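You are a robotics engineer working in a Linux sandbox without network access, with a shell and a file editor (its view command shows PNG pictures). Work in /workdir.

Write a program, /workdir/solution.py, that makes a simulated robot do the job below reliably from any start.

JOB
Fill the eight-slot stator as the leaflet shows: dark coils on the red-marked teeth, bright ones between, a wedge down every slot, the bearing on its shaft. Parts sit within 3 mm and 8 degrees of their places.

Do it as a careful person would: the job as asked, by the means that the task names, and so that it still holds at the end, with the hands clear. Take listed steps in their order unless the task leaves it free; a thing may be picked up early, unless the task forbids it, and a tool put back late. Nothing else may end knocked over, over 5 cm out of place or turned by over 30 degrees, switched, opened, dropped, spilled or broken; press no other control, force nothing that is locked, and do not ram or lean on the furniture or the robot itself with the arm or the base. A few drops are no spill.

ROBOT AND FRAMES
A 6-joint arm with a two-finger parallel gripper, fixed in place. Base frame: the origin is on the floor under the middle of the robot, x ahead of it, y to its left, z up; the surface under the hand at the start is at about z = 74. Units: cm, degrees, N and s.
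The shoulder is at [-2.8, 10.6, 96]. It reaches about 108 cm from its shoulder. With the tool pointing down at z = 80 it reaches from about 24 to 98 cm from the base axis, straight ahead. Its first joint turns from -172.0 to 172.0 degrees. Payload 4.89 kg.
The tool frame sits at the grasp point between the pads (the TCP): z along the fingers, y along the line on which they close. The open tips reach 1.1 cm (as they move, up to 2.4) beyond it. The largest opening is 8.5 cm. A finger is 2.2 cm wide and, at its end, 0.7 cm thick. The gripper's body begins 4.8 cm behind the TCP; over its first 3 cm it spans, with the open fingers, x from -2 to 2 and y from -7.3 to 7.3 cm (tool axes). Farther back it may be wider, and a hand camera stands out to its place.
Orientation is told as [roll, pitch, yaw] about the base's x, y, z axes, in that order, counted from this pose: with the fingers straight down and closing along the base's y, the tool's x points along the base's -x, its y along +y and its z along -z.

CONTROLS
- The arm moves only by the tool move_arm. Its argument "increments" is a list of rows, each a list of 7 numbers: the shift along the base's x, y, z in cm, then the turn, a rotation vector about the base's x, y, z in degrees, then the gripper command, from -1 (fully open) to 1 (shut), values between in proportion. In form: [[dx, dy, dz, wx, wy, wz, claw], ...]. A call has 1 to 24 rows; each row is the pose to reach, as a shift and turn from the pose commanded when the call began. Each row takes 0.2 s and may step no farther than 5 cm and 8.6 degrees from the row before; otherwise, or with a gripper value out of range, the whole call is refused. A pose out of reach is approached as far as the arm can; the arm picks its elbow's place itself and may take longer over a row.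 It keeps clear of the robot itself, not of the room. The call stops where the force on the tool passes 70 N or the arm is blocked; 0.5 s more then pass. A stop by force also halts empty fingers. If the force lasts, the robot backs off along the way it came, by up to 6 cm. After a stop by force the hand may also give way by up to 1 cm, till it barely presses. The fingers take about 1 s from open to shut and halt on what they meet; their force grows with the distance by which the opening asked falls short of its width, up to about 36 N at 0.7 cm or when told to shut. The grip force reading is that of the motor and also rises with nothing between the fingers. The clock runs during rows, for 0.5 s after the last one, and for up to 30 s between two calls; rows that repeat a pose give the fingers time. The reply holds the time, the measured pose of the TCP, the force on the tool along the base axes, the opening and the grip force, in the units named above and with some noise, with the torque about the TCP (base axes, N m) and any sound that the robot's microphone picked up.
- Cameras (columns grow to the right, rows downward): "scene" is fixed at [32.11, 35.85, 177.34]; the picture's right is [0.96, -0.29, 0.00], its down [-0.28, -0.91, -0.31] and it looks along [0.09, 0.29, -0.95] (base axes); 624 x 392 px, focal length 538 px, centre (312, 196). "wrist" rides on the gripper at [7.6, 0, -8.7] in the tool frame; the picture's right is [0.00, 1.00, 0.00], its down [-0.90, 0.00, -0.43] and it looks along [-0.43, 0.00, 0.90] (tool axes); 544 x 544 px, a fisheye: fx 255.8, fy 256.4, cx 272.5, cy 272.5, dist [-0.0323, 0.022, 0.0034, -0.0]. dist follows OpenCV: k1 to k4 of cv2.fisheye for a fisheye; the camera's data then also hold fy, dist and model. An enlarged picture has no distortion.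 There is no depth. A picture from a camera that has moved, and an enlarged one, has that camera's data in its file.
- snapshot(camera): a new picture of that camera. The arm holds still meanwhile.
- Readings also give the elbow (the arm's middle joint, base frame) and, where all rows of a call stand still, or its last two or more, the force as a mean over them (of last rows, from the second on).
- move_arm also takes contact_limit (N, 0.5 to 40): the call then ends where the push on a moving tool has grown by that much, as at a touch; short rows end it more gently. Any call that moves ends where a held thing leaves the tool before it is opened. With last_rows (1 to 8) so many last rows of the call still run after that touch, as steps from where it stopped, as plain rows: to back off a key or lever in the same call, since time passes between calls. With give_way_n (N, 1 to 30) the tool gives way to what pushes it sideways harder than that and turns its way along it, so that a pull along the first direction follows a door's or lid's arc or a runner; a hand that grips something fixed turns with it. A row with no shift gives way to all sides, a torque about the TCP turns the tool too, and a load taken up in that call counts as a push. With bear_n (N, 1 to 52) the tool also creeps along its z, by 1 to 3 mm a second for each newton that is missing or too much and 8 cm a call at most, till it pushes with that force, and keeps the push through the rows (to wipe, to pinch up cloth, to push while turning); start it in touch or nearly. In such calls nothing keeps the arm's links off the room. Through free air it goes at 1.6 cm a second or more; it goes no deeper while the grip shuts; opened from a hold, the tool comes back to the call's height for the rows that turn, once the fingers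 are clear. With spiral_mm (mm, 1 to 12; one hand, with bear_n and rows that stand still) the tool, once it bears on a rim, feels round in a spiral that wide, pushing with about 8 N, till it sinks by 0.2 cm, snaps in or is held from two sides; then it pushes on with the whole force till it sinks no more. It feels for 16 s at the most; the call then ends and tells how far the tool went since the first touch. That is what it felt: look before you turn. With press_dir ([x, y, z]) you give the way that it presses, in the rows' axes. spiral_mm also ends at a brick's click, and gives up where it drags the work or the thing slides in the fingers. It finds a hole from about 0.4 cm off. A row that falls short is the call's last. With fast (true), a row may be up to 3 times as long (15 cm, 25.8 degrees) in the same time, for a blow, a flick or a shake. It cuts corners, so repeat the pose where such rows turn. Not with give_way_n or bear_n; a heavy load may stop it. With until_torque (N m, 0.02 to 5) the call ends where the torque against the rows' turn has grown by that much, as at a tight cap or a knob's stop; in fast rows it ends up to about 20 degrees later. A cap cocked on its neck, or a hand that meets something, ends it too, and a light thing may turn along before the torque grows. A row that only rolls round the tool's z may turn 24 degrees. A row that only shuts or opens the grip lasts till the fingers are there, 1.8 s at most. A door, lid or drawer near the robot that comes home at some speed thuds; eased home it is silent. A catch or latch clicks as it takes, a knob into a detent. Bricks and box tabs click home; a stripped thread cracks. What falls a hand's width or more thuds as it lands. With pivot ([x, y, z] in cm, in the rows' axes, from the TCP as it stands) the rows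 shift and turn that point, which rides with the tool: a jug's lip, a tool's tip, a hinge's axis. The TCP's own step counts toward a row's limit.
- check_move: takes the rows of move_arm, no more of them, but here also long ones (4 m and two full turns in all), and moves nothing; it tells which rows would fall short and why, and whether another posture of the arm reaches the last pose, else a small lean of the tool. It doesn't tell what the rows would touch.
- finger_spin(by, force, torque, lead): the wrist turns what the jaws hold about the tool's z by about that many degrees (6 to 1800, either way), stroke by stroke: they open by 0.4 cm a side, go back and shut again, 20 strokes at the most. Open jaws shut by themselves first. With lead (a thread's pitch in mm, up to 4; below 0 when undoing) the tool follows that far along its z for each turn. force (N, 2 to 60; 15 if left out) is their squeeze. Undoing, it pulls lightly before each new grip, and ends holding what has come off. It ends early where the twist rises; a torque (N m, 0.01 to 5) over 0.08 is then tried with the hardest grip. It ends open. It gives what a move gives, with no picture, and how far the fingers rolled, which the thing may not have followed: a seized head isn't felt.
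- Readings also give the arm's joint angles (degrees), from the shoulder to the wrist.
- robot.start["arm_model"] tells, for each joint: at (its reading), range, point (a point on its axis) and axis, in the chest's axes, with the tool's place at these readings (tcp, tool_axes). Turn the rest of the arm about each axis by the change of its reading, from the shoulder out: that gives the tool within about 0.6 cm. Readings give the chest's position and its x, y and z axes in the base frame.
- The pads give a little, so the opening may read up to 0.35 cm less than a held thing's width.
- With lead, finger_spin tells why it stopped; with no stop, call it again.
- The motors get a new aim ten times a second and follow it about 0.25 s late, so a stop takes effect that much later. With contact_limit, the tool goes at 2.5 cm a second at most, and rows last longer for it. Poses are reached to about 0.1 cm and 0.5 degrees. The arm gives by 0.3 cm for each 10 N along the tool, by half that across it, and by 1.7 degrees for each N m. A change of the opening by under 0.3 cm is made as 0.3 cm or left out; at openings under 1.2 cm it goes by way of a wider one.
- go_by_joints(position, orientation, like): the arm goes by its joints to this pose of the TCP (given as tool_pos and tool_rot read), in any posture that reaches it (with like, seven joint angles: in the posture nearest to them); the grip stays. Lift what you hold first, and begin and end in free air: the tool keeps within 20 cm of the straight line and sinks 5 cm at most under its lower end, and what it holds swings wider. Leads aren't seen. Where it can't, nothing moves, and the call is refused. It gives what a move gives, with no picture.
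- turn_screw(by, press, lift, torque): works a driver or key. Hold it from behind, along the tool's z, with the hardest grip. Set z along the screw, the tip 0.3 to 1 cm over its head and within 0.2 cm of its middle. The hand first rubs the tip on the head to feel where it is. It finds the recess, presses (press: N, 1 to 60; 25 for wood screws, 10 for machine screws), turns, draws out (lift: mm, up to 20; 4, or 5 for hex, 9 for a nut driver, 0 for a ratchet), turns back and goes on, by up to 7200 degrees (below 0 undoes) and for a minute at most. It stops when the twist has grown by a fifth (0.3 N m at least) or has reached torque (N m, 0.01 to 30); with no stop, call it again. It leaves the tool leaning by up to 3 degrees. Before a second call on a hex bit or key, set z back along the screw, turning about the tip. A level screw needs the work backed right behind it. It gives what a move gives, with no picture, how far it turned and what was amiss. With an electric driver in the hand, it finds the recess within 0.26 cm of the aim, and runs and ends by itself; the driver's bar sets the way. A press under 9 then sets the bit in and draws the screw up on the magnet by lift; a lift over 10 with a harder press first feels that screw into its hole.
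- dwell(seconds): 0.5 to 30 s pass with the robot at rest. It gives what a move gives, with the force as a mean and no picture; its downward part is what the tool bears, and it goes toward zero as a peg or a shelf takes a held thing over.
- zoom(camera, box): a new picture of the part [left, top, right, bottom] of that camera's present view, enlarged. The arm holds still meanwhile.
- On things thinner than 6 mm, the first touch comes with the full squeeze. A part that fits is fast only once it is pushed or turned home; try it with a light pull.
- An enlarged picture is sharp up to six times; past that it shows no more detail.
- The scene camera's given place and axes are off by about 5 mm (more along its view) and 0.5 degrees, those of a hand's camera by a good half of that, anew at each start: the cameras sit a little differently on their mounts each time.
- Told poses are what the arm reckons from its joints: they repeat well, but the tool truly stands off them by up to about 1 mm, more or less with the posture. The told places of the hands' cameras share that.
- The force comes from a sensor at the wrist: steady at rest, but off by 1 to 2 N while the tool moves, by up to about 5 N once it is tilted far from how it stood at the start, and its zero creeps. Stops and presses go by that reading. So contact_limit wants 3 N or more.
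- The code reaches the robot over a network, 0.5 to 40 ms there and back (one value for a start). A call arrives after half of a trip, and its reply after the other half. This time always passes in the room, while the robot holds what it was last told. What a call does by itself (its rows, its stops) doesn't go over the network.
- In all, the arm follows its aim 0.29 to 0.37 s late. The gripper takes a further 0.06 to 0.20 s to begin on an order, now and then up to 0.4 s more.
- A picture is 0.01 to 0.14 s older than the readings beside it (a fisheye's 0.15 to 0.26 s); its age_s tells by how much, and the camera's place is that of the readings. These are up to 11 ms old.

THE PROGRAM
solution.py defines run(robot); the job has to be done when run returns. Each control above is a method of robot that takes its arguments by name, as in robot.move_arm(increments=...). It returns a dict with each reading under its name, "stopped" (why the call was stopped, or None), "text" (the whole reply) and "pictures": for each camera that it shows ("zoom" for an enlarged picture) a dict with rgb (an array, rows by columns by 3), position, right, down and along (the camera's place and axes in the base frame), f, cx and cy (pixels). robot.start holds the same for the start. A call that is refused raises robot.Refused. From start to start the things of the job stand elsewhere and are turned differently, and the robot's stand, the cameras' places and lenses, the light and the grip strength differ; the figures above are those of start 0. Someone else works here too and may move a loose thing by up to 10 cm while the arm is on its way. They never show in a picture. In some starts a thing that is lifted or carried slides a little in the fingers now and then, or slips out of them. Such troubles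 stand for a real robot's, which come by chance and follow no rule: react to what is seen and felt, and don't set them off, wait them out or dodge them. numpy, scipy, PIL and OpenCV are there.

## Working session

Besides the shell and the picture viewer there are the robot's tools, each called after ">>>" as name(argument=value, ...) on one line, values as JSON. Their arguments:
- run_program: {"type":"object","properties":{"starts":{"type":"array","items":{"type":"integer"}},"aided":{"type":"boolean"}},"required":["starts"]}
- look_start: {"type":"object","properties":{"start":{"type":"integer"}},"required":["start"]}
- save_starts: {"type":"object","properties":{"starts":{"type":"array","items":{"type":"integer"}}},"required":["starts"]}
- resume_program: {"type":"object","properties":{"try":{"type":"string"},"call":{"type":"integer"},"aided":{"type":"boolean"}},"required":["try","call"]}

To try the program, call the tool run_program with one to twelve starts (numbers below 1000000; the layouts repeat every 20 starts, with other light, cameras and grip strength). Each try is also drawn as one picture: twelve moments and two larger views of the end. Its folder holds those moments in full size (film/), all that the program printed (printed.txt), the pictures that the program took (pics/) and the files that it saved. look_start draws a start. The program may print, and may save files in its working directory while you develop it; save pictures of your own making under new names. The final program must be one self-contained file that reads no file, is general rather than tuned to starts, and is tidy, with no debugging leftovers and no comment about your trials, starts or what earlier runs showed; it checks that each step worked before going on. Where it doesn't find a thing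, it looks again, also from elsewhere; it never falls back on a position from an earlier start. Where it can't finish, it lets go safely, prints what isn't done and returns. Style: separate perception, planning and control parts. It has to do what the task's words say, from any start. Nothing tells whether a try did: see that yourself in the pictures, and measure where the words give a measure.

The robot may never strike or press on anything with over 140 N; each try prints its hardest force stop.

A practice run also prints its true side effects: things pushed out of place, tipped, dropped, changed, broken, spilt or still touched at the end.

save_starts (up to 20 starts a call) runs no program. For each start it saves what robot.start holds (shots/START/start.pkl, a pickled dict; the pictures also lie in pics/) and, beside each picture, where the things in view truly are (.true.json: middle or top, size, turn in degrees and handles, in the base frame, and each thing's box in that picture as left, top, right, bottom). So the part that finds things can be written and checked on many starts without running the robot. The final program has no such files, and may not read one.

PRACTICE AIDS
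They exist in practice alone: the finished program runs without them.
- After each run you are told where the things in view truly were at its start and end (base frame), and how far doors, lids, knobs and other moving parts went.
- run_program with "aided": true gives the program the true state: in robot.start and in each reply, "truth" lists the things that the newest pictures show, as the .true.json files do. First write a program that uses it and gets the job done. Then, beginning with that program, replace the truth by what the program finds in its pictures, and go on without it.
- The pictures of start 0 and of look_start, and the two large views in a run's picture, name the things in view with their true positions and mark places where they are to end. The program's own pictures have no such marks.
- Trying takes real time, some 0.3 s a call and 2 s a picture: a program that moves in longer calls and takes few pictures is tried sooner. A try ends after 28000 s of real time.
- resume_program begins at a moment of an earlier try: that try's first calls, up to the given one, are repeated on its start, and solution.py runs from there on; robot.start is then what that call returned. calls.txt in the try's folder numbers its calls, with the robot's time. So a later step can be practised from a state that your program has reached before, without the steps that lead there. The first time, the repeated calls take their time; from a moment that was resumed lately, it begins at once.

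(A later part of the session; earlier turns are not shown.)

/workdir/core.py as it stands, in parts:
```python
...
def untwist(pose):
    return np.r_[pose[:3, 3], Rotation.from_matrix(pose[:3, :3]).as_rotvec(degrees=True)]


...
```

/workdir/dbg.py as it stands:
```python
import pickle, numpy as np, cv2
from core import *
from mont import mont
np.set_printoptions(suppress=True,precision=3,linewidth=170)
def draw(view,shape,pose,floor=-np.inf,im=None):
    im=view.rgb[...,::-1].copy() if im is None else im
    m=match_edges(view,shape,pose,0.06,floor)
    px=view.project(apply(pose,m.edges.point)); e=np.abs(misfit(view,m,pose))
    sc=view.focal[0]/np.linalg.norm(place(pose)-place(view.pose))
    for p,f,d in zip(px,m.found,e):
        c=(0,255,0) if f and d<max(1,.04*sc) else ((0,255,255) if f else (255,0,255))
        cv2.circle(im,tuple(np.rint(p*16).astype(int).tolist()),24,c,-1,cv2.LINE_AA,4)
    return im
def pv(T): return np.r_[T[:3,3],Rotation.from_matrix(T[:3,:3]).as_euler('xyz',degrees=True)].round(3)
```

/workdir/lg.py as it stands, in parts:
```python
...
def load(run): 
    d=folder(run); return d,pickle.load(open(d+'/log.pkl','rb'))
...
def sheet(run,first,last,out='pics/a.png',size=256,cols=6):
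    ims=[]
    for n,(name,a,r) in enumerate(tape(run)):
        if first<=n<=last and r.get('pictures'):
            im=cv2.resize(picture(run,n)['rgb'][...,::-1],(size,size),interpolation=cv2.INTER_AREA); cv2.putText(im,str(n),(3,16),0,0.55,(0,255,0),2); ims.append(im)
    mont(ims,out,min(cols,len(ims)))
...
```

```bash
cd /workdir; python - <<'E'
from lg import *
d,L=load('024_start4')
sheet('024_start4',258,276,size=420,cols=3)
E
cat src/c_vision.py; cat src/a_head.py
```

```text
# ======================================================================================
# Perception: pictures, searching and fitting
# ======================================================================================

Fit = namedtuple('Fit', 'pose support')
Match = namedtuple('Match', 'edges pixel normal found')


class View:
    """A picture with the pose and lens of its camera (x right, y down, z along the sight)."""

    def __init__(self, rgb, pose, focal, centre, distortion=None):
        self.rgb, self.pose = rgb, pose
        self.focal, self.centre, self.distortion = np.array(focal), np.array(centre), distortion
        self.hand = None

    @classmethod
    def of(cls, picture):
        pose = np.eye(4)
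        axes = np.column_stack([picture[key] for key in ('right', 'down', 'along')])
        pose[:3, :3] = Rotation.from_matrix(axes).as_matrix()
        pose[:3, 3] = picture['position']
        return cls(picture['rgb'], pose, (picture['f'], picture.get('fy', picture['f'])),
                   (picture['cx'], picture['cy']),
                   picture['dist'] if picture.get('model') == 'fisheye' else None)

    def project(self, points, pose=None):
        pose = self.pose if pose is None else pose
        seen = (np.asarray(points, float) - place(pose)) @ pose[:3, :3]
        flat, depth = seen[..., :2], seen[..., 2:]
        if self.distortion is None:
            return self.centre + self.focal * flat / np.maximum(depth, 1e-3)
        angle = np.arctan2(np.linalg.norm(flat, axis=-1, keepdims=True), depth)
        bent = angle * (1 + sum(k * angle ** (2 * i + 2) for i, k in enumerate(self.distortion)))
        return self.centre + self.focal * bent * unit(flat)

    def shows(self, pixels, margin=0):
        size = np.array(self.rgb.shape[1::-1])
        return ((pixels >= margin) & (pixels <= size - 1 - margin)).all(-1)

    def colours(self, pixels):
        rows_columns = [pixels[..., 1], pixels[..., 0]]
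        return np.stack([map_coordinates(self.rgb[..., c], rows_columns, np.float32, 1, 'nearest')
                         for c in range(3)], -1)

    def plan(self, centre, half, scale):
        """The picture redrawn as seen straight down, at `scale` pixels a cm at centre's height."""
        middle = round(half * scale)
        steps = np.arange(-middle, middle + 1) / scale
        x, y = np.meshgrid(steps, -steps)
        pixels = self.project(np.dstack([x, y, 0 * x]) + centre).astype(np.float32)
        eye = place(self.pose)
        excess = self.focal[0] / np.linalg.norm(eye - centre) / scale
        source = cv2.GaussianBlur(self.rgb, (0, 0), 0.4 * excess) if excess > 1.5 else self.rgb
        rgb = cv2.remap(source, pixels, None, cv2.INTER_LINEAR)
        offset = (eye - centre)[:2] * (scale, -scale)
        return View(rgb, frame(*eye, roll=180), [scale * (eye[2] - centre[2])] * 2, middle + offset)

    def ground(self, pixels, z):
        """The points at height z that the pixels of an undistorted picture show."""
        flat = (np.asarray(pixels) - self.centre) / self.focal
        rays = np.concatenate([flat, np.ones_like(flat[..., :1])], -1) @ self.pose[:3, :3].T
        return place(self.pose) + rays * (z - self.pose[2, 3]) / rays[..., 2:]


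def log_colour(rgb):
    return np.log(rgb.astype(np.float32) + 10)


def visible_edges(view, shape, pose, floor):
    """A thing's edges above the height `floor`, with their pixels and outward normals."""
    edges = shape.edges(apply(inverse(pose), place(view.pose)))
    edges = select(edges, apply(pose, edges.point)[:, 2] > floor)
    pixel, ahead, out = (view.project(apply(pose, edges.point + 0.01 * step))
                         for step in (0, edges.tangent, edges.outward))
    normal = unit((ahead - pixel)[:, ::-1] * (1, -1))
    normal *= np.sign((normal * (out - pixel)).sum(1))[:, None]
    return edges, pixel, normal


def direction_weights(normal):
    """Weights that keep one long straight edge from outvoting the short ones across it."""
    alike = (normal @ normal.T) ** 8
    weights = alike.sum(1) ** -0.7
    return weights / max(weights.sum(), 1e-9)


def match_edges(view, shape, pose, reach, floor):
    """Looks for each edge within `reach` cm across its expected place."""
    edges, pixel, normal = visible_edges(view, shape, pose, floor)
    scale = view.focal[0] / np.linalg.norm(place(pose) - place(view.pose))
    span = max(reach * scale, 2.0) + 2.5
    inside = view.shows(pixel, span)
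    edges, pixel, normal = select(edges, inside), pixel[inside], normal[inside]
    steps = np.arange(-round(2 * span), round(2 * span) + 1) / 2
    line = pixel[:, None] + steps[:, None] * normal[:, None]
    sideways = normal[:, None, ::-1] * (1, -1)
    profile = sum(view.colours(line + k * sideways) for k in (-1.5, 0, 1.5)) / 3
    level = np.einsum('nsc,nc->ns', log_colour(profile), CHANNELS[edges.channel])
    drop = level[:, :-6] - level[:, 6:]
    drop = np.where(edges.channel[:, None] == CREASE, np.abs(drop), drop)
    steps, rows = steps[3:-3], np.arange(len(pixel))
    peak = (drop * (1 - 0.4 * (steps / span) ** 2)).argmax(1)
    found = (drop[rows, peak] > 0.1) & (peak > 0) & (peak < len(steps) - 1)
    change = np.linalg.norm(profile[:, 2:-4] - profile[:, 4:-2], axis=2)
    change *= np.abs(steps - steps[peak, None]) <= 2
    change = np.maximum(change - 0.5 * change.max(1, keepdims=True), 0)
    offset = (change @ steps) / (change.sum(1) + 1e-9)
    return Match(edges, pixel + offset[:, None] * normal, normal, found)


def misfit(view, match, pose, camera=None):
    """How many pixels each edge lies off the place where it was found."""
    pixel = view.project(apply(pose, match.edges.point), camera)
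    return ((pixel - match.pixel) * match.normal).sum(1)


def support(view, shape, pose, floor=-np.inf, tolerance=0.04):
    """The share of a thing's edges that the picture bears out."""
    match = match_edges(view, shape, pose, 1.5 * tolerance, floor)
    if len(match.found) < 12:
        return 0.0
    scale = view.focal[0] / np.linalg.norm(place(pose) - place(view.pose))
    close = np.abs(misfit(view, match, pose)) < max(tolerance * scale, 1.0)
    return float(direction_weights(match.normal) @ (match.found & close))


def tint(view, shape, pose, channel, floor=-np.inf):
    """The logarithms of red over green and of green over blue just inside some edges."""
    edges, _, _ = visible_edges(view, shape, pose, floor)
    edges = select(edges, edges.channel == channel)
    inside = view.project(apply(pose, edges.point - shape.inset * edges.outward))
    if not len(inside):
        return np.full(2, np.nan)
    return np.median(-np.diff(log_colour(view.colours(inside))), axis=0)


def fit(views, shape, guess, spread, floor=-np.inf, reaches=(0.3, 0.2, 0.12, 0.06, 0.04)):
    """Refines a pose; `spread` tells how far it may be off along and about its own axes."""
    spread = np.array(spread, float)
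    step = np.zeros(6)
    probes = np.diag([1e-3, 1e-3, 1e-3, 1e-2, 1e-2, 1e-2])
    for reach in reaches:
        matches = [match_edges(view, shape, guess @ twist(step), reach, floor) for view in views]
        if sum(match.found.sum() for match in matches) < 8:
            return Fit(guess, 0.0)
        shares = np.concatenate([direction_weights(m.normal) * m.found for m in matches])
        width = np.concatenate([
            np.full(len(m.found), max(0.6, 0.25 * reach * view.focal[0]
                                      / np.linalg.norm(place(guess) - place(view.pose))))
            for view, m in zip(views, matches)])

        def errors(at):
            pose = guess @ twist(at)
            return np.concatenate([misfit(v, m, pose) for v, m in zip(views, matches)])

        error = errors(step)
        slope = np.column_stack([(errors(step + p) - error) / p.max() for p in probes]) * spread
        scaled = start = step / spread
        for _ in range(6):
            left = error + slope @ (scaled - start)
            weighted = slope.T * (30 * shares / (width ** 2 + left ** 2))
            scaled = scaled - np.linalg.solve(weighted @ slope + np.eye(6), weighted @ left + scaled)
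        step = scaled * spread
    pose = guess @ twist(step)
    if len(views) == 1:
        return Fit(pose, support(views[0], shape, pose, floor))
    # The arm stands up to a millimetre off its told pose, so each view gets that much slack.
    slack = (0.04, 0.04, 0.04, 0.2, 0.2, 0.2)
    return Fit(pose, np.mean([fit([v], shape, pose, slack, floor, (0.1, 0.05))[1] for v in views]))


def edge_responses(rgb, channel):
    """For each of 16 directions, how clearly the channel falls that way near each pixel."""
    level = cv2.GaussianBlur(log_colour(rgb) @ CHANNELS[channel], (0, 0), 0.7)
    gx, gy = (cv2.Sobel(level, -1, dx, 1 - dx) / 8 for dx in (1, 0))
    known = cv2.erode(rgb.max(2), np.ones((5, 5), np.uint8)) > 0
    responses = []
    for turn in np.arange(16) * np.pi / 8:
        c, s = np.float32(np.cos(turn)), np.float32(np.sin(turn))
        fall = -(c * gx + s * gy) - 1.2 * np.abs(c * gy - s * gx)
        response = np.clip(fall / 0.08, 0, 1) * known
        responses.append(0.5 * response + 0.5 * cv2.dilate(response, np.ones((3, 3), np.uint8)))
    return responses


def spot(view, shape, attitudes, centre, half, scale, floor=-np.inf, least=0.4, apart=1.5):
    """Searches a level square for a thing in any of the attitudes; the best places come first."""
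    border = round(7 * scale)
    plan = view.plan(centre, half + 7, scale)
    size = plan.rgb.shape[0] - 2 * border
    tile = round(9 * scale) if shape.solids else size
    best = np.zeros((size, size), np.float32)
    which = np.zeros((size, size), int)
    responses = {}
    for top, left in itertools.product(range(0, size, tile), repeat=2):
        area = np.s_[top:top + tile, left:left + tile]
        rows, columns = best[area].shape
        if not plan.rgb[border:, border:][area].any():
            continue
        middle = np.array([left + columns / 2, top + rows / 2]) + border
        for index, attitude in enumerate(attitudes):
            pose = shifted(attitude, plan.ground(middle, centre[2]))
            edges, pixel, normal = visible_edges(plan, shape, pose, floor)
            corner = np.rint(np.clip(pixel - middle, -border, border)).astype(int) + border
            way = np.rint(np.arctan2(normal[:, 1], normal[:, 0]) * 8 / np.pi).astype(int) % 16
            score = np.zeros((rows, columns), np.float32)
            for (x, y), channel, k, weight in zip(corner + (left, top), edges.channel, way,
                                                  direction_weights(normal)):
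                if channel not in responses:
                    responses[channel] = edge_responses(plan.rgb, channel)
                score += np.float32(weight) * responses[channel][k][y:y + rows, x:x + columns]
            which[area][score > best[area]] = index
            np.maximum(best[area], score, out=best[area])
    window = np.ones((2 * round(apart * scale) + 1,) * 2, np.uint8)
    peaks = np.argwhere((best >= cv2.dilate(best, window)) & (best > least))
    found = [Fit(shifted(attitudes[which[y, x]], plan.ground((x + border, y + border), centre[2])),
                 float(best[y, x])) for y, x in peaks]
    return sorted(found, key=lambda f: -f.support)

"""Fills the eight-slot stator: dark coils, bright coils, wedges, then the bearing.

Lengths are in cm, angles in degrees, forces in N. Poses are 4x4 matrices in the base frame.
The hand's frame has its origin at the TCP, y along the closing line and z from the finger
tips towards the wrist; the hand camera stands on its -x side.
"""
import functools
import itertools
from collections import namedtuple

import cv2
import numpy as np
from scipy.ndimage import map_coordinates
from scipy.optimize import least_squares
from scipy.spatial.transform import Rotation

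# ======================================================================================
# Dimensions of the kit and of the hand
# ======================================================================================

TABLE_Z = 74.0
STATOR_HEIGHT = 9.3         # top of the teeth over the table
JIG_FOOT = (5.0, 5.0, 2.5)  # half width, half depth and height of the stator's stand
TRAY_FLOOR = 1.2            # foot of a part in its tray over the table
TRAY_TOP = 2.2
LEAFLET_HEIGHT = 28.0
LEAFLET_LEAN = 13.0

# The bench stands in a corner. Seen from the robot, the walls are this far from the stator.
BACK_WALL = 38.0
RIGHT_WALL = 55.0
WINDOW_SILL = 5.0           # juts out from the right wall, on the robot's side
KIT_HALF_WIDTH = 40.0       # beyond that, clutter may lie on the bench

HUB_RADIUS = 3.4
LINER_END = 5.24
LINER_HALF_WIDTH = 0.82
TOOTH_TIP = 6.28
TOOTH_HEIGHT = 2.1
GROOVE_RADIUS = 5.43
SHAFT_TOP = 5.2
SHAFT_SHOULDER = 1.2

COIL_HALF = np.array([0.79, 1.315, 2.16])   # along the window's axis, across it, upright
COIL_WINDOW = np.array([0.86, 1.165])
WEDGE_HALF = np.array([1.9, 0.145, 1.6])    # width, thickness, height
WEDGE_HEAD = 1.1
WEDGE_BODY_HALF_WIDTH = 1.69
WEDGE_CHAMFER = 0.3
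BEARING_HALF = np.array([1.75, 1.75, 0.55])

MAX_GAP = 8.5
PAD_HALF_WIDTH = 1.1
WRIST_RADIUS = 5.6
LINK_RADIUS = 7.5

UP = np.array([0.0, 0.0, 1.0])


# ======================================================================================
# Geometry
# ======================================================================================

def frame(x=0.0, y=0.0, z=0.0, roll=0.0, pitch=0.0, yaw=0.0):
    pose = np.eye(4)
    pose[:3, :3] = Rotation.from_euler('xyz', [roll, pitch, yaw], degrees=True).as_matrix()
    pose[:3, 3] = x, y, z
    return pose


def twist(step):
    """The pose for a shift and a rotation vector."""
    pose = np.eye(4)
    pose[:3, :3] = Rotation.from_rotvec(step[3:], degrees=True).as_matrix()
    pose[:3, 3] = step[:3]
    return pose


def untwist(pose):
    return np.r_[pose[:3, 3], Rotation.from_matrix(pose[:3, :3]).as_rotvec(degrees=True)]


def inverse(pose):
    return np.linalg.inv(pose)


def apply(pose, points):
    return np.asarray(points, float) @ pose[:3, :3].T + pose[:3, 3]


def place(pose):
    return pose[:3, 3]


def shifted(pose, by):
    """The pose moved along the base's axes."""
    return frame(*by) @ pose


def blend(start, end, share):
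    """The pose that share of the straight, shortest way from one pose to another."""
    return start @ twist(share * untwist(inverse(start) @ end))


def separation(a, b):
    """The distance and the angle between two poses."""
    step = untwist(inverse(a) @ b)
    return np.linalg.norm(step[:3]), np.linalg.norm(step[3:])


def between(start, end, step, turn):
    """Poses on the straight way to `end`, at most `step` cm and `turn` degrees apart."""
    distance, angle = separation(start, end)
    count = max(1, int(np.ceil(max(distance / step, angle / turn))))
    return [blend(start, end, (k + 1) / count) for k in range(count)]


def heading(vector):
    return np.degrees(np.arctan2(vector[1], vector[0]))


def wrap(angle):
    return (angle + 180.0) % 360.0 - 180.0


def unit(vectors):
    return vectors / (np.linalg.norm(vectors, axis=-1, keepdims=True) + 1e-12)


def tilt(pose):
    return np.degrees(np.arccos(np.clip(pose[2, 2], -1, 1)))


def level_distance(a, b):
    return np.linalg.norm((np.asarray(a) - b)[..., :2], axis=-1)
```

View /workdir/pics/a.png

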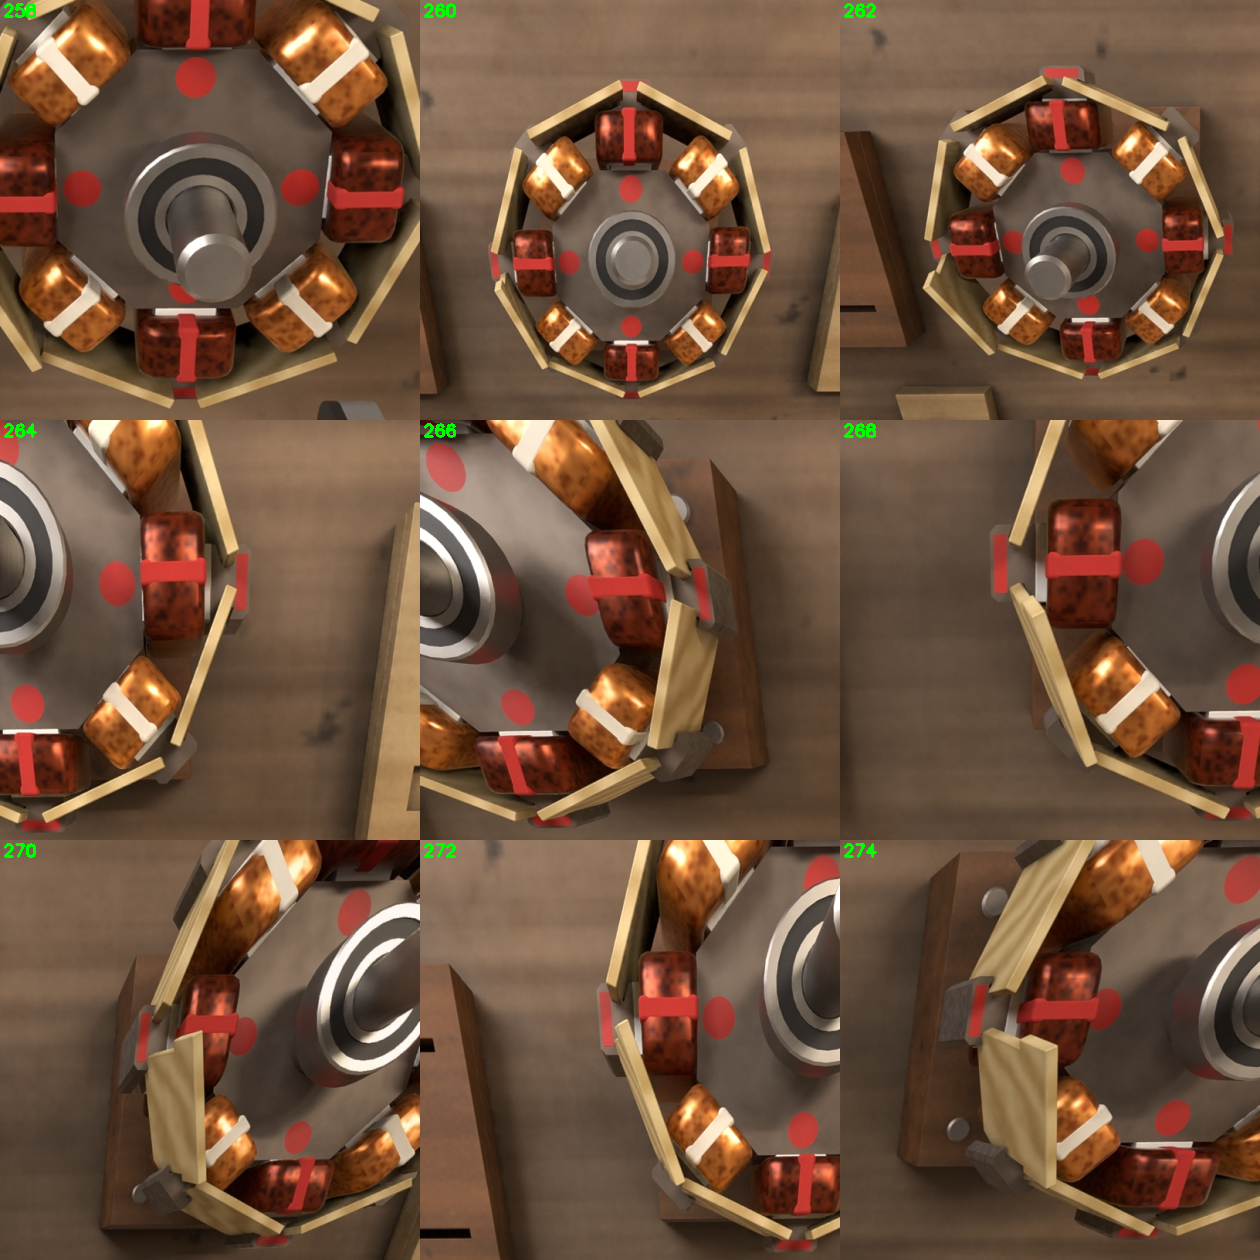

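```bash
cd /workdir; cat > t41.py <<'E'
from lg import *
import glob
rows=[]
for d in sorted(glob.glob('runs/02[0-4]_*')):
    if not os.path.exists(d+'/log.pkl'): continue
    try: d,L=load(d)
    except Exception as ex: print(d,ex); continue
    for e in L:
        if e['tag']=='seating':
            o=e['off']; rows.append((d[5:],e['call'],e['kind'],e['seat'],e['s'],*untwist(o)))
for k in ('wedge','bearing','dark coil','bright coil'):
    s=np.array([r[4] for r in rows if r[2]==k]); print(k,len(s),np.percentile(s,[0,1,5,25,50]).round(2))
for r in rows:
    if r[2]=='wedge' and r[4]<0.72: print(r[:4],np.round(r[4:],2))
E
python t41.py
```

```text
wedge 361 [0.14 0.18 0.23 0.78 0.86]
bearing 42 [0.26 0.28 0.32 0.84 0.86]
dark coil 221 [0.08 0.09 0.12 0.8  0.93]
bright coil 215 [0.04 0.09 0.57 0.81 0.87]
('020_start12', 759, 'wedge', 'slot 5') [ 0.71  0.01 -0.05 -0.14  0.04  0.37 -0.23]
('020_start18', 798, 'wedge', 'slot 5') [ 0.66  0.   -0.01  0.34 -5.2   1.38 -1.13]
('020_start7', 993, 'wedge', 'slot 5') [ 0.67 -0.07  0.01  0.21 -3.9   1.4  -0.66]
('021_start1', 1036, 'wedge', 'slot 4') [ 0.32  0.14  0.06  1.81 -4.58 -0.51 -0.69]
('021_start1', 1040, 'wedge', 'slot 4') [ 0.22  0.04 -0.    0.86 -1.   -1.01 -5.18]
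('021_start1', 1109, 'wedge', 'slot 4') [ 0.26  0.11  0.02  1.35 -4.22 -0.04 -1.04]
('021_start1', 1113, 'wedge', 'slot 4') [ 0.2  -0.06  0.08  1.07  0.73  0.75  0.83]
('021_start16', 686, 'wedge', 'slot 1') [ 0.69 -0.03  0.08 -0.22  0.44 -0.02  0.1 ]
('021_start16', 766, 'wedge', 'slot 8') [ 0.2  -0.06  0.03  0.   -2.18 -0.47  0.75]
('021_start16', 770, 'wedge', 'slot 8') [ 0.26  0.2   0.17  0.34  0.54 -0.76 -3.28]
('021_start16', 1410, 'wedge', 'slot 2') [ 0.16  0.18 -0.01  0.29 -0.56 -0.07 -0.05]
('021_start16', 1414, 'wedge', 'slot 2') [ 0.22  0.15  0.07  0.27  1.87 -0.31 -0.26]
('021_start16', 1619, 'wedge', 'slot 2') [ 0.14  0.03  0.08  1.26  0.79 -0.02 -0.8 ]
('021_start16', 1623, 'wedge', 'slot 2') [ 0.25  0.1   0.08  0.2   2.16 -0.02 -1.04]
('021_start16', 1841, 'wedge', 'slot 8') [ 0.71  0.04 -0.04 -0.18  0.62 -0.09  0.59]
('021_start16', 2170, 'wedge', 'slot 7') [ 0.18  0.03  0.17  1.1   1.61 -2.18  0.03]
('021_start16', 2174, 'wedge', 'slot 7') [ 0.27 -0.13  0.06  1.01 -0.88  1.22 -1.36]
('021_start16', 2252, 'wedge', 'slot 7') [0.21 0.24 0.01 0.22 0.98 1.34 1.23]
('021_start16', 2256, 'wedge', 'slot 7') [ 0.25  0.06 -0.06  2.47  0.5   1.67 -1.57]
('021_start3', 1226, 'wedge', 'slot 2') [ 0.16 -0.04 -0.05  1.57 -1.49  0.38 -0.29]
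('021_start3', 1230, 'wedge', 'slot 2') [ 0.23  0.11 -0.07  0.91 -0.78 -1.21 -0.74]
('021_start9', 1090, 'wedge', 'slot 4') [ 0.19  0.15 -0.    0.56 -0.3   0.5  -0.83]
('021_start9', 1094, 'wedge', 'slot 4') [ 0.21  0.09  0.09  1.05 -0.3  -0.37 -2.11]
('021_start9', 1481, 'wedge', 'slot 3') [ 0.33 -0.15 -0.02  1.    0.86  1.57  0.31]
('021_start9', 1485, 'wedge', 'slot 3') [ 0.28  0.12  0.05 -0.07 -1.4   0.82  2.89]
('021_start9', 1558, 'wedge', 'slot 3') [ 0.23 -0.01  0.02  1.42  0.12  1.45 -0.08]
('021_start9', 1562, 'wedge', 'slot 3') [ 0.26  0.06  0.02  0.88  0.03  1.36 -1.51]
('021_start9', 1886, 'wedge', 'slot 3') [ 0.19 -0.15 -0.01  0.42  0.69  0.43 -0.38]
('021_start9', 1890, 'wedge', 'slot 3') [ 0.26  0.04  0.01  1.07  0.6   1.37 -0.54]
('022_start1', 978, 'wedge', 'slot 4') [ 0.2   0.15  0.06  0.29 -0.47  1.74  0.15]
('022_start1', 982, 'wedge', 'slot 4') [ 0.26  0.05  0.05  0.65  1.39  2.67 -0.32]
('022_start1', 1074, 'wedge', 'slot 4') [ 0.69 -0.1   0.18  0.13  0.72  1.4   0.11]
('022_start16', 669, 'wedge', 'slot 8') [ 0.69  0.05  0.1  -0.22 -0.45 -0.26 -0.3 ]
('022_start16', 1509, 'wedge', 'slot 5') [ 0.62 -0.3   0.15  0.49 -0.88  3.42 -0.81]
('022_start3', 659, 'wedge', 'slot 1') [ 0.26 -0.11 -0.04  0.37 -1.39 -0.82 -1.08]
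('022_start3', 663, 'wedge', 'slot 1') [ 0.28  0.08 -0.02  1.11 -1.72  1.15 -0.13]
('022_start3', 1630, 'wedge', 'slot 8') [ 0.66 -0.11  0.    1.86 -1.9  -2.23 -1.34]
('022_start3', 1851, 'wedge', 'slot 8') [ 0.68 -0.1   0.03  1.84  0.35 -1.82 -0.9 ]
('022_start6', 742, 'wedge', 'slot 8') [ 0.17  0.02  0.02  0.03 -0.95  1.02  0.36]
('022_start6', 746, 'wedge', 'slot 8') [ 0.22  0.21  0.08  0.03 -1.96 -0.64 -2.55]
('022_start6', 875, 'wedge', 'slot 2') [ 0.18  0.13 -0.04  0.68  1.    1.93 -0.82]
('022_start6', 879, 'wedge', 'slot 2') [ 0.22  0.09 -0.07  0.84  0.94 -2.46 -1.22]
('022_start6', 985, 'wedge', 'slot 7') [ 0.24  0.12 -0.05  0.32  0.53  0.5   0.4 ]
('022_start6', 989, 'wedge', 'slot 7') [ 0.28 -0.03  0.03  1.89  0.44  0.81  2.2 ]
('022_start6', 1361, 'wedge', 'slot 6') [ 0.18  0.09  0.09  1.37 -3.01  1.26  0.01]
('022_start6', 1365, 'wedge', 'slot 6') [0.23 0.06 0.18 2.   1.38 0.55 2.57]
('022_start6', 1617, 'wedge', 'slot 5') [ 0.64 -0.17  0.04  0.21 -1.21  2.93 -0.85]
('022_start9', 771, 'wedge', 'slot 7') [ 0.38  0.11 -0.13  2.1  -0.59  0.08  0.82]
('022_start9', 775, 'wedge', 'slot 7') [ 0.36 -0.14 -0.1   0.84 -0.78  2.72 -5.36]
('023_start10', 786, 'wedge', 'slot 5') [ 0.62 -0.23  0.06  0.37 -2.76  2.65 -0.59]
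('023_start14', 609, 'wedge', 'slot 4') [ 0.7  -0.15 -0.09 -0.16  0.07 -0.12  0.59]
('023_start14', 745, 'wedge', 'slot 6') [ 0.62 -0.15 -0.05 -0.25  1.1   0.08  0.3 ]
('023_start14', 792, 'wedge', 'slot 4') [ 0.71 -0.1   0.02  0.07 -0.17 -1.48  1.07]
('023_start14', 792, 'wedge', 'slot 5') [ 0.57 -0.12  0.02  0.66 -7.74  1.63 -0.41]
('023_start17', 884, 'wedge', 'slot 5') [ 0.64 -0.25  0.14  0.39  0.12  2.62 -0.53]
('023_start2', 814, 'wedge', 'slot 5') [ 0.69 -0.02  0.07  0.23 -0.48  1.48 -0.35]
('023_start8', 791, 'wedge', 'slot 5') [ 0.64 -0.15 -0.01  0.13 -3.59  3.78 -1.24]
('024_start4', 266, 'wedge', 'slot 7') [ 0.36  0.21 -0.08  0.71 -2.56  3.06  3.47]
('024_start4', 270, 'wedge', 'slot 7') [ 0.44  0.21 -0.01  2.01 -1.45  1.34  2.45]
('024_start4', 274, 'wedge', 'slot 7') [ 0.56  0.19  0.17 -0.21 -1.4  -2.17 -0.73]
```

```bash
cd /workdir; cat src/e_planning.py
```

```text
# ======================================================================================
# Planning: reach and free room
# ======================================================================================

class Arm:
    """The arm's kinematics, from the model that the robot gives."""

    MARGIN = 12.0       # degrees kept from each joint's limits

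    def __init__(self, start):
        model = start['arm_model']
        chest = frame(*start['chest position'])
        chest[:3, :3] = np.transpose(start['chest axes'])
        limits = np.array(model['range'])
        used = limits[:, 1] > limits[:, 0]
        self.points = apply(chest, model['point'])[used]
        self.axes = unit(np.array(model['axis']) @ chest[:3, :3].T)[used]
        self.home = np.array(model['at'])[used]
        self.low, self.high = (limits[used] + (self.MARGIN, -self.MARGIN)).T
        self.tool = frame(*start['tool_pos'], *start['tool_rot'])
        self.base = self.points[0]

    def forward(self, joints):
        """The hand's pose, and the joints' places and axes."""
        turns = Rotation.from_rotvec(self.axes * (joints - self.home)[:, None], degrees=True)
        chain, axes, points = np.eye(4), [], []
        for turn, axis, point in zip(turns.as_matrix(), self.axes, self.points):
            axes.append(chain[:3, :3] @ axis)
            points.append(apply(chain, point))
            link = np.eye(4)
            link[:3, :3], link[:3, 3] = turn, point - turn @ point
            chain = chain @ link
        return chain @ self.tool, np.array(points), np.array(axes)

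    def bearing_of(self, pose):
        return heading(place(pose) - self.base)

    def guess(self, pose):
        """Rough joint angles for a hand that points down."""
        joints = self.home.copy()
        swing = wrap(self.bearing_of(pose) - self.bearing_of(self.tool))
        joints[0] += swing
        joints[-1] = wrap(joints[-1] + swing - heading(pose[:, 1]) + heading(self.tool[:, 1]))
        return joints

    def solve(self, pose):
        """The joint angles for a pose in the arm's present posture, or None."""
        joints = self.guess(pose)
        for _ in range(18):
            now, points, axes = self.forward(joints)
            error = np.r_[place(pose) - place(now), untwist(pose @ inverse(now))[3:]]
            if np.abs(error).max() < 0.05:
                return np.r_[joints[:-1], wrap(joints[-1])]
            slope = np.c_[np.radians(np.cross(axes, place(now) - points)), axes].T
            change = np.linalg.solve(slope.T @ slope + 1e-4 * np.eye(6), slope.T @ error)
            joints += change / max(1.0, np.abs(change).max() / 20)
        return None

    def links(self, pose):
        """Points along the forearm and the wrist for a pose, or None if it is out of reach."""
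        joints = self.solve(pose)
        if joints is None or (joints < self.low).any() or (joints > self.high).any():
            return None
        _, _, elbow, first, second, _ = self.forward(joints)[1]
        return np.vstack([np.linspace(elbow, first, 5), second])

    def turn_between(self, start, goal):
        """The turn about the vertical that leads to `goal` within the wrist's range."""
        first, last = (self.guess(pose) if joints is None else joints
                       for pose, joints in ((p, self.solve(p)) for p in (start, goal)))
        change = last - first
        return change[0] - change[-1]


def tip_length(gap):
    """How far the finger tips reach beyond the TCP; they swing on links 5.6 cm long."""
    return np.sqrt(5.6 ** 2 - (gap / 2 - 0.66) ** 2) - 3.2


def tip_corners(gap):
    return np.array(mirrored([(PAD_HALF_WIDTH, gap / 2, -tip_length(gap))]))


@functools.lru_cache(maxsize=None)
def hand_outline(gap):
    """Points on the fingers, the gripper, the wrist and the hand camera."""
    inner, tip, links = gap / 2, -tip_length(gap), 6.2 + gap / 8
    profile = np.array([(tip, PAD_HALF_WIDTH, inner, inner + 0.7),
                        (tip + 1.0, PAD_HALF_WIDTH, inner, inner + 0.7),
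                        (tip + 1.1, PAD_HALF_WIDTH, inner, inner + 1.35),
                        (1.0, 1.4, inner, inner + 1.8), (3.0, 1.8, inner, inner + 2.6),
                        (4.8, 2.0, 0.0, links), (7.7, 2.0, 0.0, links)])
    points = []
    for z in np.r_[tip + np.arange(0, 3.4, 0.55), np.arange(2.2, 8, 1.4)]:
        wide, near, far = (np.interp(z, profile[:, 0], profile[:, k]) for k in (1, 2, 3))
        across = np.linspace(near, far, 6 if z > 4 else 3)
        points += [(x, y, z) for x in (0.25 * wide, wide) for y in across]
    rings = [(3.8, 7.8), (WRIST_RADIUS + 1, 28)]
    rings += [(WRIST_RADIUS, z) for z in (7.8, 8.8, 9.8, 10.8, 12, 14, 16, 18, 21, 24)]
    points += [(radius * np.cos(turn), radius * np.sin(turn), z)
               for radius, z in rings for turn in np.radians(range(7, 90, 15))]
    camera = itertools.product(np.linspace(-10, -3, 7), np.linspace(-2.5, 2.5, 5), (8, 10, 12))
    return np.vstack([mirrored(points), list(camera)])


# A box whose upright edges are rounded by `radius`, which adds to its width.
Box = namedtuple('Box', 'pose half radius')


def distance_to(box, points):
    beyond = np.maximum(np.abs(apply(inverse(box.pose), points)) - box.half, 0)
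    level = np.maximum(np.linalg.norm(beyond[:, :2], axis=1) - box.radius, 0)
    return np.hypot(level, beyond[:, 2]).min()


class Room:
    """What the hand has to keep clear of."""

    SUNK = 0.45     # the tops of things on which parts lie count as this much lower

    def __init__(self, stator, bench):
        self.bench, self.table = bench, bench[2, 3]
        self.walls = [Box(bench @ frame(BACK_WALL + 50), (50, 200, 200), 0.0),
                      Box(bench @ frame(0, -RIGHT_WALL - 50), (200, 50, 200), 0.0),
                      Box(bench @ frame(-72, -RIGHT_WALL, 23), (50, WINDOW_SILL, 2), 0.0),
                      Box(bench @ frame(0, KIT_HALF_WIDTH + 50), (50, 50, 6), 0.0)]
        self.leaflet, self.trays, self.parts, self.seated = [], [], [], []
        self.touched, self.barred = [], []
        self.set_stator(stator)

    def set_stator(self, stator):
        foot = stator @ frame(z=-STATOR_HEIGHT)
        self.stator, self.middle = stator, place(foot)
        core = (TOOTH_HEIGHT - self.SUNK) / 2
        self.work = [Box(stator @ frame(z=core - TOOTH_HEIGHT), (0, 0, core), TOOTH_TIP + 0.1),
                     Box(stator, (0, 0, SHAFT_TOP), 0.8), Box(foot, (3.3, 3.3, 7.0), 0.0),
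                     Box(foot, JIG_FOOT - self.SUNK * UP, 0.0)]

    def add_leaflet(self, foot, half_width):
        depth = 12.0
        pose = foot @ frame(pitch=LEAFLET_LEAN) @ frame(depth, 0, LEAFLET_HEIGHT / 2)
        self.leaflet = [Box(pose, (depth, half_width, LEAFLET_HEIGHT / 2), 0.0)]

    def add_tray(self, parts):
        """The tray that holds these parts upright."""
        points = np.float32([place(part.pose)[:2] for part in parts
                             if abs(foot_of(part)[2] - self.table - TRAY_FLOOR) < 0.5])
        if len(points) >= 4:
            centre, size, yaw = cv2.minAreaRect(points)
            half = (*(np.array(size) / 2 + 3.0), TRAY_TOP - self.SUNK)
            self.trays.append(Box(frame(*centre, self.table, yaw=yaw), half, 0.0))

    def add_touch(self, hand, gap):
        """Remembers that something stands under the finger tips."""
        self.touched += [Box(hand @ frame(0, side * (gap / 2 + 0.35), -tip_length(gap) - 1.0),
                             (0.6, 0.1, 1.0), 0.0) for side in (-1, 1)]

    def forget(self, part):
        self.parts = [other for other in self.parts if other is not part]

    def may_hold(self, part):
        """Whether a part can really be where it seems to be."""
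        return (foot_of(part)[2] > self.table - 0.8
                and all(distance_to(box, [place(part.pose)]) > 0.3 for box in self.leaflet))

    def hides(self, part, eye):
        """Whether the stator stands between a camera and a part."""
        sight = place(part.pose) + np.outer(np.arange(0, 20, 0.5), unit(eye - place(part.pose)))
        return distance_to(self.work[0]._replace(radius=LINER_END), sight) == 0

    def admits_links(self, points):
        return all(distance_to(box, points) > LINK_RADIUS
                   for box in self.walls + self.leaflet + self.work)

    def is_barred(self, hand):
        """Whether the arm was stopped on its way to a pose much like this one."""
        return any((np.array(separation(hand, pose)) < (within, 20)).all()
                   for pose, within in self.barred)

    def hop_for(self, part):
        in_pocket = abs(foot_of(part)[2] - self.table - TRAY_FLOOR) < 0.6
        return LONG_HOP if in_pocket or self.is_on_stator(part) else SHORT_HOP

    def is_on_stator(self, part):
        return foot_of(part)[2] > self.table + 6

    def distance(self, points, at_work=False):
        """How far the points are from all that stands on the table."""
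        boxes = self.walls + self.leaflet + self.trays + self.touched + self.work[3 * at_work:]
        boxes += [Box(part.pose, np.maximum(part.kind.half - 0.15, 0), 0.0)
                  for part in self.parts + ([] if at_work else self.seated)]
        return min(distance_to(box, points) for box in boxes)

    def clearance(self, hand, gap, load=(), at_work=False):
        outline = hand_outline(round(gap, 1))
        points = apply(hand, np.vstack([outline, np.reshape(load, (-1, 3))]))
        spare = np.where(outline[:, 2] < 0, self.SUNK, -0.5)
        heights = points[:len(outline), 2] - self.table + spare
        return min(heights.min(), self.distance(points, at_work))


# ======================================================================================
# Planning: seats, grasps and routes
# ======================================================================================

# A part goes to its seat against the direction `way`; `mouth` cm out it may first touch, and
# `wait` leads from the seat to where it is held up for a last look. `outward` is radial.
Seat = namedtuple('Seat', 'name kind pose way mouth wait outward')
# A grip closes from `gap` to `width` along one axis of the part, which then sits at `hold`;
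# the last `hop` cm of the way to it lead straight down.
Grip = namedtuple('Grip', 'pose axis gap width hold hop')
Plan = namedtuple('Plan', 'grip hold seat alike')

SPARE = 1.0         # how much wider than a part the fingers open
DRAG = 5.5          # how far a part that cannot be gripped is drawn along
LONG_HOP, SHORT_HOP = 1.5, 0.6      # out of a tray's pocket, and under an overhang
LEANS = [0] + [side * lean for lean in (8, 16, 24, 30, 38, 46, 54, 62, 69) for side in (-1, 1)]


def seats_of(stator):
    seats = []
    for index in range(8):
        tooth = stator @ frame(yaw=45 * index)
        home = tooth @ frame(HUB_RADIUS + COIL_HALF[0], 0, -TOOTH_HEIGHT / 2)
        way = tooth[:3, 0]
        seats.append(Seat(f'tooth {index + 1}', BRIGHT_COIL if index % 2 else DARK_COIL, home,
                          way, TOOTH_TIP - HUB_RADIUS, 3.8 * way + 3.0 * UP, way))
        slot = tooth @ frame(yaw=22.5)
        home = slot @ frame(GROOVE_RADIUS, 0, WEDGE_HEAD - WEDGE_HALF[2], yaw=90)
        seats.append(Seat(f'slot {index + 1}', WEDGE, home, UP, 3.0, 4.8 * UP, slot[:3, 0]))
    home = stator @ frame(z=SHAFT_SHOULDER + BEARING_HALF[2])
    return seats + [Seat('the shaft', BEARING, home, UP, SHAFT_TOP - SHAFT_SHOULDER, 5.8 * UP, 0 * UP)]


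def table_seat(kind, pose):
    return Seat(None, kind, pose, UP, 0.0, 3.0 * UP, 0 * UP)


def hand_around(point, closing, lean, depth, width):
    """The hand's pose with `point` amid its pads, `depth` cm over their lowest corner."""
    pose = frame(*point)
    ahead = unit(np.cross(closing, UP))
    pose[:3, :3] = np.column_stack([ahead, closing, np.cross(ahead, closing)])
    slope, side = max(np.tan(np.radians(abs(lean))), 1e-6), 1 if lean >= 0 else -1
    chord = depth * slope, max(-depth / slope,
                               depth * slope - 2 * PAD_HALF_WIDTH / np.cos(np.radians(lean)))
    return (pose @ frame(-side * np.mean(chord), 0, -depth, pitch=lean)
            @ frame(-side * PAD_HALF_WIDTH, 0, tip_length(width)))


def grips_on(part, aside=0.0, skew=0.0, spare=SPARE, hop=LONG_HOP):
    """The ways to grip a part: closing along one of its level axes and leaning about that.

    In a tight spot the pads may be `aside` of the middle, by that share of the way to the
    part's end, and `skew` degrees off square, so that shutting turns the part.
    """
    kind, pose = part.kind, part.pose
    height = half_height(kind, pose)
    if kind is BEARING:
        ways = [(1, (pose @ frame(yaw=yaw))[:3, 1]) for yaw in range(0, 360, 15)]
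    else:
        ways = [(axis, side * pose[:3, axis]) for axis in range(3) for side in (-1, 1)]
    flattest = min(abs(closing[2]) for _, closing in ways)
    for axis, closing in ways:
        if abs(closing[2]) > flattest + 0.2:
            continue
        if kind is WEDGE and axis == 1:
            upward = unit(UP - closing[2] * closing)
            point, depth = place(pose) + (height - 0.75) / upward[2] * upward, 0.75
        elif kind is WEDGE:
            point, depth = apply(pose, (0, 0, 0 if axis == 2 else 1.15)), 0.45
        else:
            point, depth = place(pose) + 0.8 * (height > 2) * UP, 1.2
        above_foot = point[2] - foot_of(part)[2] - abs(closing[2]) * kind.half[axis]
        depth = max(0.1, min(depth, above_foot - min(0.2, 0.2 * height)))
        width, ahead = 2 * kind.half[axis], unit(np.cross(closing, UP))
        point = point + aside * (np.abs(ahead @ pose[:3, :3]) * kind.half).max() * ahead
        turn = frame(*point, yaw=skew) @ frame(*-point)
        slant = np.radians(abs(skew))
        gap = width / np.cos(slant) + 2 * PAD_HALF_WIDTH * np.tan(slant) + spare
        for lean in LEANS:
            hand = hand_around(point, closing, lean, depth, width)
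            yield Grip(turn @ hand, axis, gap, width, inverse(hand) @ pose, hop)


def all_grips_on(part, hop):
    """The plain grips, then ever more awkward ones."""
    for skew in (0, 14, -14, 28, -28)[:1 if part.kind is BEARING else None]:
        for aside in (0, 0.35, -0.35, 0.7, -0.7)[:3 if part.kind is BEARING else None]:
            yield from grips_on(part, aside, skew, 0.7 * SPARE, hop)


def approach_to(grasp, hop):
    """The poses from which the hand goes down to a grasp, and through which it leaves."""
    above = shifted(grasp, hop * UP)
    return above @ frame(z=5.5 - hop), above


def hand_at_seat(plan):
    return plan.seat.pose @ plan.alike @ inverse(plan.hold)


def corners_of(kind, pose):
    return apply(pose, kind.half * list(itertools.product((-1, 1), repeat=3)))


def load_of(plan):
    """The corners of the held part in the hand's frame."""
    return corners_of(plan.seat.kind, plan.hold)


def entry_depth(plan):
    """How far short of home the fingers can lead a part, and within what it has surely entered."""
    seat = plan.seat
    if seat.kind is BEARING:
        return -0.5, 3.0
    tips = apply(hand_at_seat(plan), tip_corners(plan.grip.width)) - place(seat.pose)
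    if seat.kind is WEDGE:
        return max(1.5 - tips[:, 2].min(), 0.6), 1.55
    return np.clip(0.35 - (tips @ seat.way).min(), 1.3, 1.6), 1.8


def seat_admits(plan):
    """Whether the fingers, gripping so, find room at the seat."""
    seat, grip, hand = plan.seat, plan.grip, hand_at_seat(plan)
    lean, outward = tilt(hand), hand[:3, 2] @ seat.outward
    if seat.name is None:
        return lean < 70 and abs(hand[2, 1]) < 0.2
    return (grip.axis == 1 and lean < (17 if seat.way[2] else 31) and outward > -0.3
            and entry_depth(plan)[0] < 1.62)


def entry_offsets(seat):
    """Where to try a part in turn, as outward, across and up, if it misses its opening."""
    if seat.kind is BEARING:
        return [0 * UP] * 2 + [0.15 * frame(yaw=yaw)[:3, 0] for yaw in range(0, 360, 60)]
    if seat.kind is WEDGE:
        return [(size, 0, 0) for size in (0, 0.08, -0.08, 0.16, -0.16)] + [(0, 0.3, 0), (0, -0.3, 0)]
    return [(0, 0, size) for size in (0, 0.12, -0.12, 0.25, -0.25)] + [(0, 0.12, 0), (0, -0.12, 0)]


class Planner:
    def __init__(self, arm, room, camera):
        self.arm, self.room, self.camera = arm, room, camera

    def reaches(self, pose):
        links = self.arm.links(pose)
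        return links is not None and self.room.admits_links(links)

    def free(self, pose, gap, margin, **options):
        return (self.room.clearance(pose, gap, **options) > margin
                and not self.room.is_barred(pose) and self.reaches(pose))

    def drawn_in(self, pose):
        """The pose, drawn towards the base or off the wall as far as it takes to reach it."""
        ways = unit((self.arm.base - place(pose)) * (1, 1, 0)), self.room.bench[:3, 1]
        nearer = (shifted(pose, way * pull) for pull in range(0, 24, 2) for way in ways)
        return next((near for near in nearer if self.reaches(near)), pose)

    def calibration_pose(self, attitude):
        """A hand pose that shows the stator from above, with the given roll, pitch and turn."""
        roll, pitch, turn = attitude
        stator = self.room.stator
        pose = frame(*place(stator), roll, pitch, self.arm.bearing_of(stator) + turn)
        return self.drawn_in(pose @ frame(*((-1.7, 0, 19.5) - self.camera)))

    def vantage(self, eye, yaw, gap):
        """A free pose that puts the hand camera at `eye` or over it, near the given yaw."""
        poses = [frame(*(eye + rise * UP), yaw=yaw + turn) @ frame(*-self.camera)
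                 for turn in (0, 60, -60, 120, -120, 180) for rise in (0, 3, 6, 9)]
        fallback = shifted(poses[0], 18 * UP)
        return next((p for p in poses if self.free(p, gap, 2.0)), self.drawn_in(fallback))

    def crossing(self, start, goal, height, turn, skirt):
        """Poses across at a height; with `skirt` they go round the stator rather than over it."""
        unturned = frame(yaw=-turn) @ goal
        first, last = (place(pose) - self.room.middle for pose in (start, goal))
        radii = np.linalg.norm(first[:2]), np.linalg.norm(last[:2])
        sweep = wrap(heading(last) - heading(first))
        poses = []
        for share in np.linspace(0, 1, 9):
            pose = frame(yaw=share * turn) @ blend(start, unturned, share)
            offset = (1 - share) * first + share * last
            if skirt and min(radii) > 3 and 0 < share < 1:
                radius = max(11.5, np.linalg.norm(offset[:2]))
                offset = radius * frame(yaw=heading(first) + share * sweep)[:3, 0]
            pose[:3, 3] = *(self.room.middle + offset)[:2], height
            poses.append(self.drawn_in(pose))
        return poses

    def route(self, start, goal, gap, load=(), rise=0.0):
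        """The lowest free way to a pose for the hand and what it holds, or one `rise` higher."""
        def clear(poses, margin):
            return all(self.room.clearance(pose, gap, load) > margin
                       for a, b in zip(poses, poses[1:]) for pose in between(a, b, 2.0, 15.0))

        turn = self.arm.turn_between(start, goal)
        short = separation(start, goal)[0] < 15 and abs(turn) < 45 and not rise
        if short and clear([start, goal], 1.5):
            return [goal]
        lowest = max(start[2, 3], goal[2, 3], self.room.table + 12) + rise
        for height in np.arange(lowest, max(lowest + 1, self.room.table + 30), 3):
            poses = self.crossing(start, goal, height, turn, len(load) > 0)
            if clear(poses, 0.6 if len(load) else 1.5):
                break
        return poses + [goal]

    def options(self, grip, hold, seats):
        """The ways to bring a part, held so, to one of the seats, each with its cost."""
        wrist = self.arm.guess(grip.pose)[-1]
        facing = abs(wrap(heading(grip.pose[:, 0]) - self.arm.bearing_of(grip.pose)))
        for rank, seat in enumerate(seats):
            for plan in filter(seat_admits, (Plan(grip, hold, seat, a) for a in seat.kind.alike)):
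                hand = hand_at_seat(plan)
                leans = np.array([tilt(grip.pose), tilt(hand)])
                yield (leans @ (10 + 0.2 * leans) + facing + 60 * rank
                       + 0.5 * abs(self.arm.guess(hand)[-1] - wrist) + 400 * (grip.axis != 1)
                       + 500 * (hand[:3, 2] @ seat.outward < -0.05)), plan

    def to_seats(self, grips, seats, suits=bool):
        """The plainest way to take a part by one of the grips to a seat that suits, or None."""
        def once(test, thing):
            if id(thing) not in verdicts:
                verdicts[id(thing)] = test(thing)
            return verdicts[id(thing)]

        verdicts = {}
        options = [option for grip in grips for option in self.options(grip, grip.hold, seats)]
        for _, plan in sorted(options, key=lambda option: option[0]):
            if once(self.can_take, plan.grip) and self.can_bring(plan) and once(suits, plan.seat):
                return plan
        return None

    def to_table(self, plan):
        """A way to put the held part down on the table, upright if that can be done."""
        kind = plan.seat.kind
        for stance in kind.rests:
            options = self.options(plan.grip, plan.hold, self.table_seats(kind, stance))
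            for _, found in sorted(options, key=lambda option: option[0]):
                if self.can_bring(found):
                    return found
        return None

    def can_take(self, grip):
        ready, above = approach_to(grip.pose, grip.hop)
        poses = grip.pose, above, blend(above, ready, 0.5), ready
        return (all(self.free(pose, grip.gap, 0.3) for pose in poses)
                and all(self.room.clearance(shifted(ready, rise * UP), grip.gap) > 0.3
                        for rise in (2, 4, 6, 9)))

    def can_bring(self, plan):
        hand = hand_at_seat(plan)
        on_stator = plan.seat.name is not None
        return all(self.free(pose, plan.grip.width + SPARE, 1.0 if on_stator else 0.3,
                             at_work=on_stator) for pose in (hand, shifted(hand, plan.seat.wait)))

    def pushing_pose(self, seat, near):
        """The upright hand's pose, turned like `near`, when it has pushed a part home."""
        if seat.kind is BEARING:
            to_tips, width = -0.4 * UP, 2 * BEARING_HALF[1]
        elif seat.kind is WEDGE:
            to_tips, width = WEDGE_HALF[2] * UP, 0.0
        else:
            to_tips = (COIL_HALF[0] + PAD_HALF_WIDTH) * seat.way + (TOOTH_HEIGHT / 2 + 0.3) * UP
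            width = 0.0
        tcp = place(seat.pose) + to_tips + tip_length(width) * UP
        poses = [frame(*tcp, yaw=heading(seat.pose[:, 0]) + yaw) for yaw in (0, 180)]
        return min(poses, key=lambda pose: (not self.reaches(pose), separation(near, pose)[1]))

    def table_seats(self, kind, stance=None):
        """Places on the free table on the robot's side of the stator; upright if no stance."""
        def room_at(spot):
            return min([11.0] + [level_distance(place(p.pose), spot) for p in self.room.parts])

        stance = stance or kind.rests[0]
        attitude = attitude_of(stance)
        toward = heading(self.arm.base - self.room.middle)
        spot = max((apply(frame(*self.room.middle, yaw=toward + turn), (radius, 0, 0))
                    for radius in (17, 25) for turn in (0, 15, -15, 30, -30)), key=room_at)
        middle = spot + half_height(kind, attitude) * UP
        return [table_seat(kind, frame(*middle, yaw=toward + yaw) @ attitude)
                for yaw in range(0, stance.period, 30)]

    def by_table(self, kind, grips, seats, stances):
        """A plan that lays a part on the table in the first stance from which it can go on."""
        def leads_on(spot, handier):
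            again = list(grips_on(Part(kind, spot.pose, 1.0)))
            return self.to_seats(again, seats) or self.by_table(kind, again, seats, handier)

        for rank, stance in enumerate(stances):
            plan = self.to_seats(grips, self.table_seats(kind, stance),
                                 functools.partial(leads_on, handier=stances[:rank]))
            if plan:
                return plan
        return None

    def next_move(self, part, seats):
        """A plan that brings a part to a seat or, failing that, to the free table; or None."""
        kind, grips = part.kind, list(grips_on(part))
        # A wedge only slides into its grooves if it stood square when it was gripped.
        square = kind is not WEDGE or abs(part.pose[2, 0]) < 0.1 and not self.room.is_on_stator(part)
        plan = (square and self.to_seats(grips, seats)
                or self.by_table(kind, grips, seats, kind.rests))
        if plan is None:
            plan = self.by_table(kind, self.free_grips(part, 12), seats, kind.rests)
        return plan

    def free_grips(self, part, most):
        grips = all_grips_on(part, self.room.hop_for(part))
        return list(itertools.islice(filter(self.can_take, grips), most))

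    def drag(self, part):
        """A pose for the shut tips on top of a part and a shift into the open, or None."""
        def openness(way):
            end = (place(part.pose) + DRAG * way) * (1, 1, 0)
            return min(8.0, self.room.distance(end + np.outer(self.room.table + np.arange(12), UP)))

        corners = corners_of(part.kind, part.pose)
        top = corners[corners[:, 2] > corners[:, 2].max() - 0.7]
        middle = place(part.pose) + 0.3 * UP
        snug = min(self.room.distance([middle]), 1.5) - 0.1
        ways = [frame(yaw=yaw)[:3, 0] for yaw in range(0, 360, 20)]
        for way in sorted(ways, key=openness, reverse=True)[:9]:
            if self.room.distance(middle + np.outer(np.arange(0, DRAG, 0.5), way)) < snug:
                continue
            for lean, share, turn in itertools.product(LEANS, (0, 0.7), range(0, 360, 45)):
                point = top.mean(0) + share * ((top - top.mean(0)) @ way).max() * way
                pose = hand_around(point, apply(frame(yaw=turn), way), lean, 0.05, 0.0)
                if (pose[:3, 2] @ way > -0.1
                        and self.can_take(Grip(pose, 1, 0.0, 0.0, None, SHORT_HOP))
                        and all(self.free(shifted(pose, far * way), 0.0, 0.3)
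                                for far in np.linspace(0, DRAG, 5))):
                    return pose, DRAG * way
        return None

    def hindrance(self, part):
        """The part that takes away most of the grips on this one, or None."""
        others = self.room.parts
        near = sorted((p for p in others if apart(p, [part]) and not apart(p, [part], 12.0)),
                      key=lambda other: level_distance(place(other.pose), place(part.pose)))
        self.room.parts = []
        grips = self.free_grips(part, 40)
        worst, fewest = None, len(grips)
        for other in near:
            self.room.parts = [other]
            left = sum(self.can_take(grip) for grip in grips)
            if left < fewest:
                worst, fewest = other, left
        self.room.parts = others
        return worst
```

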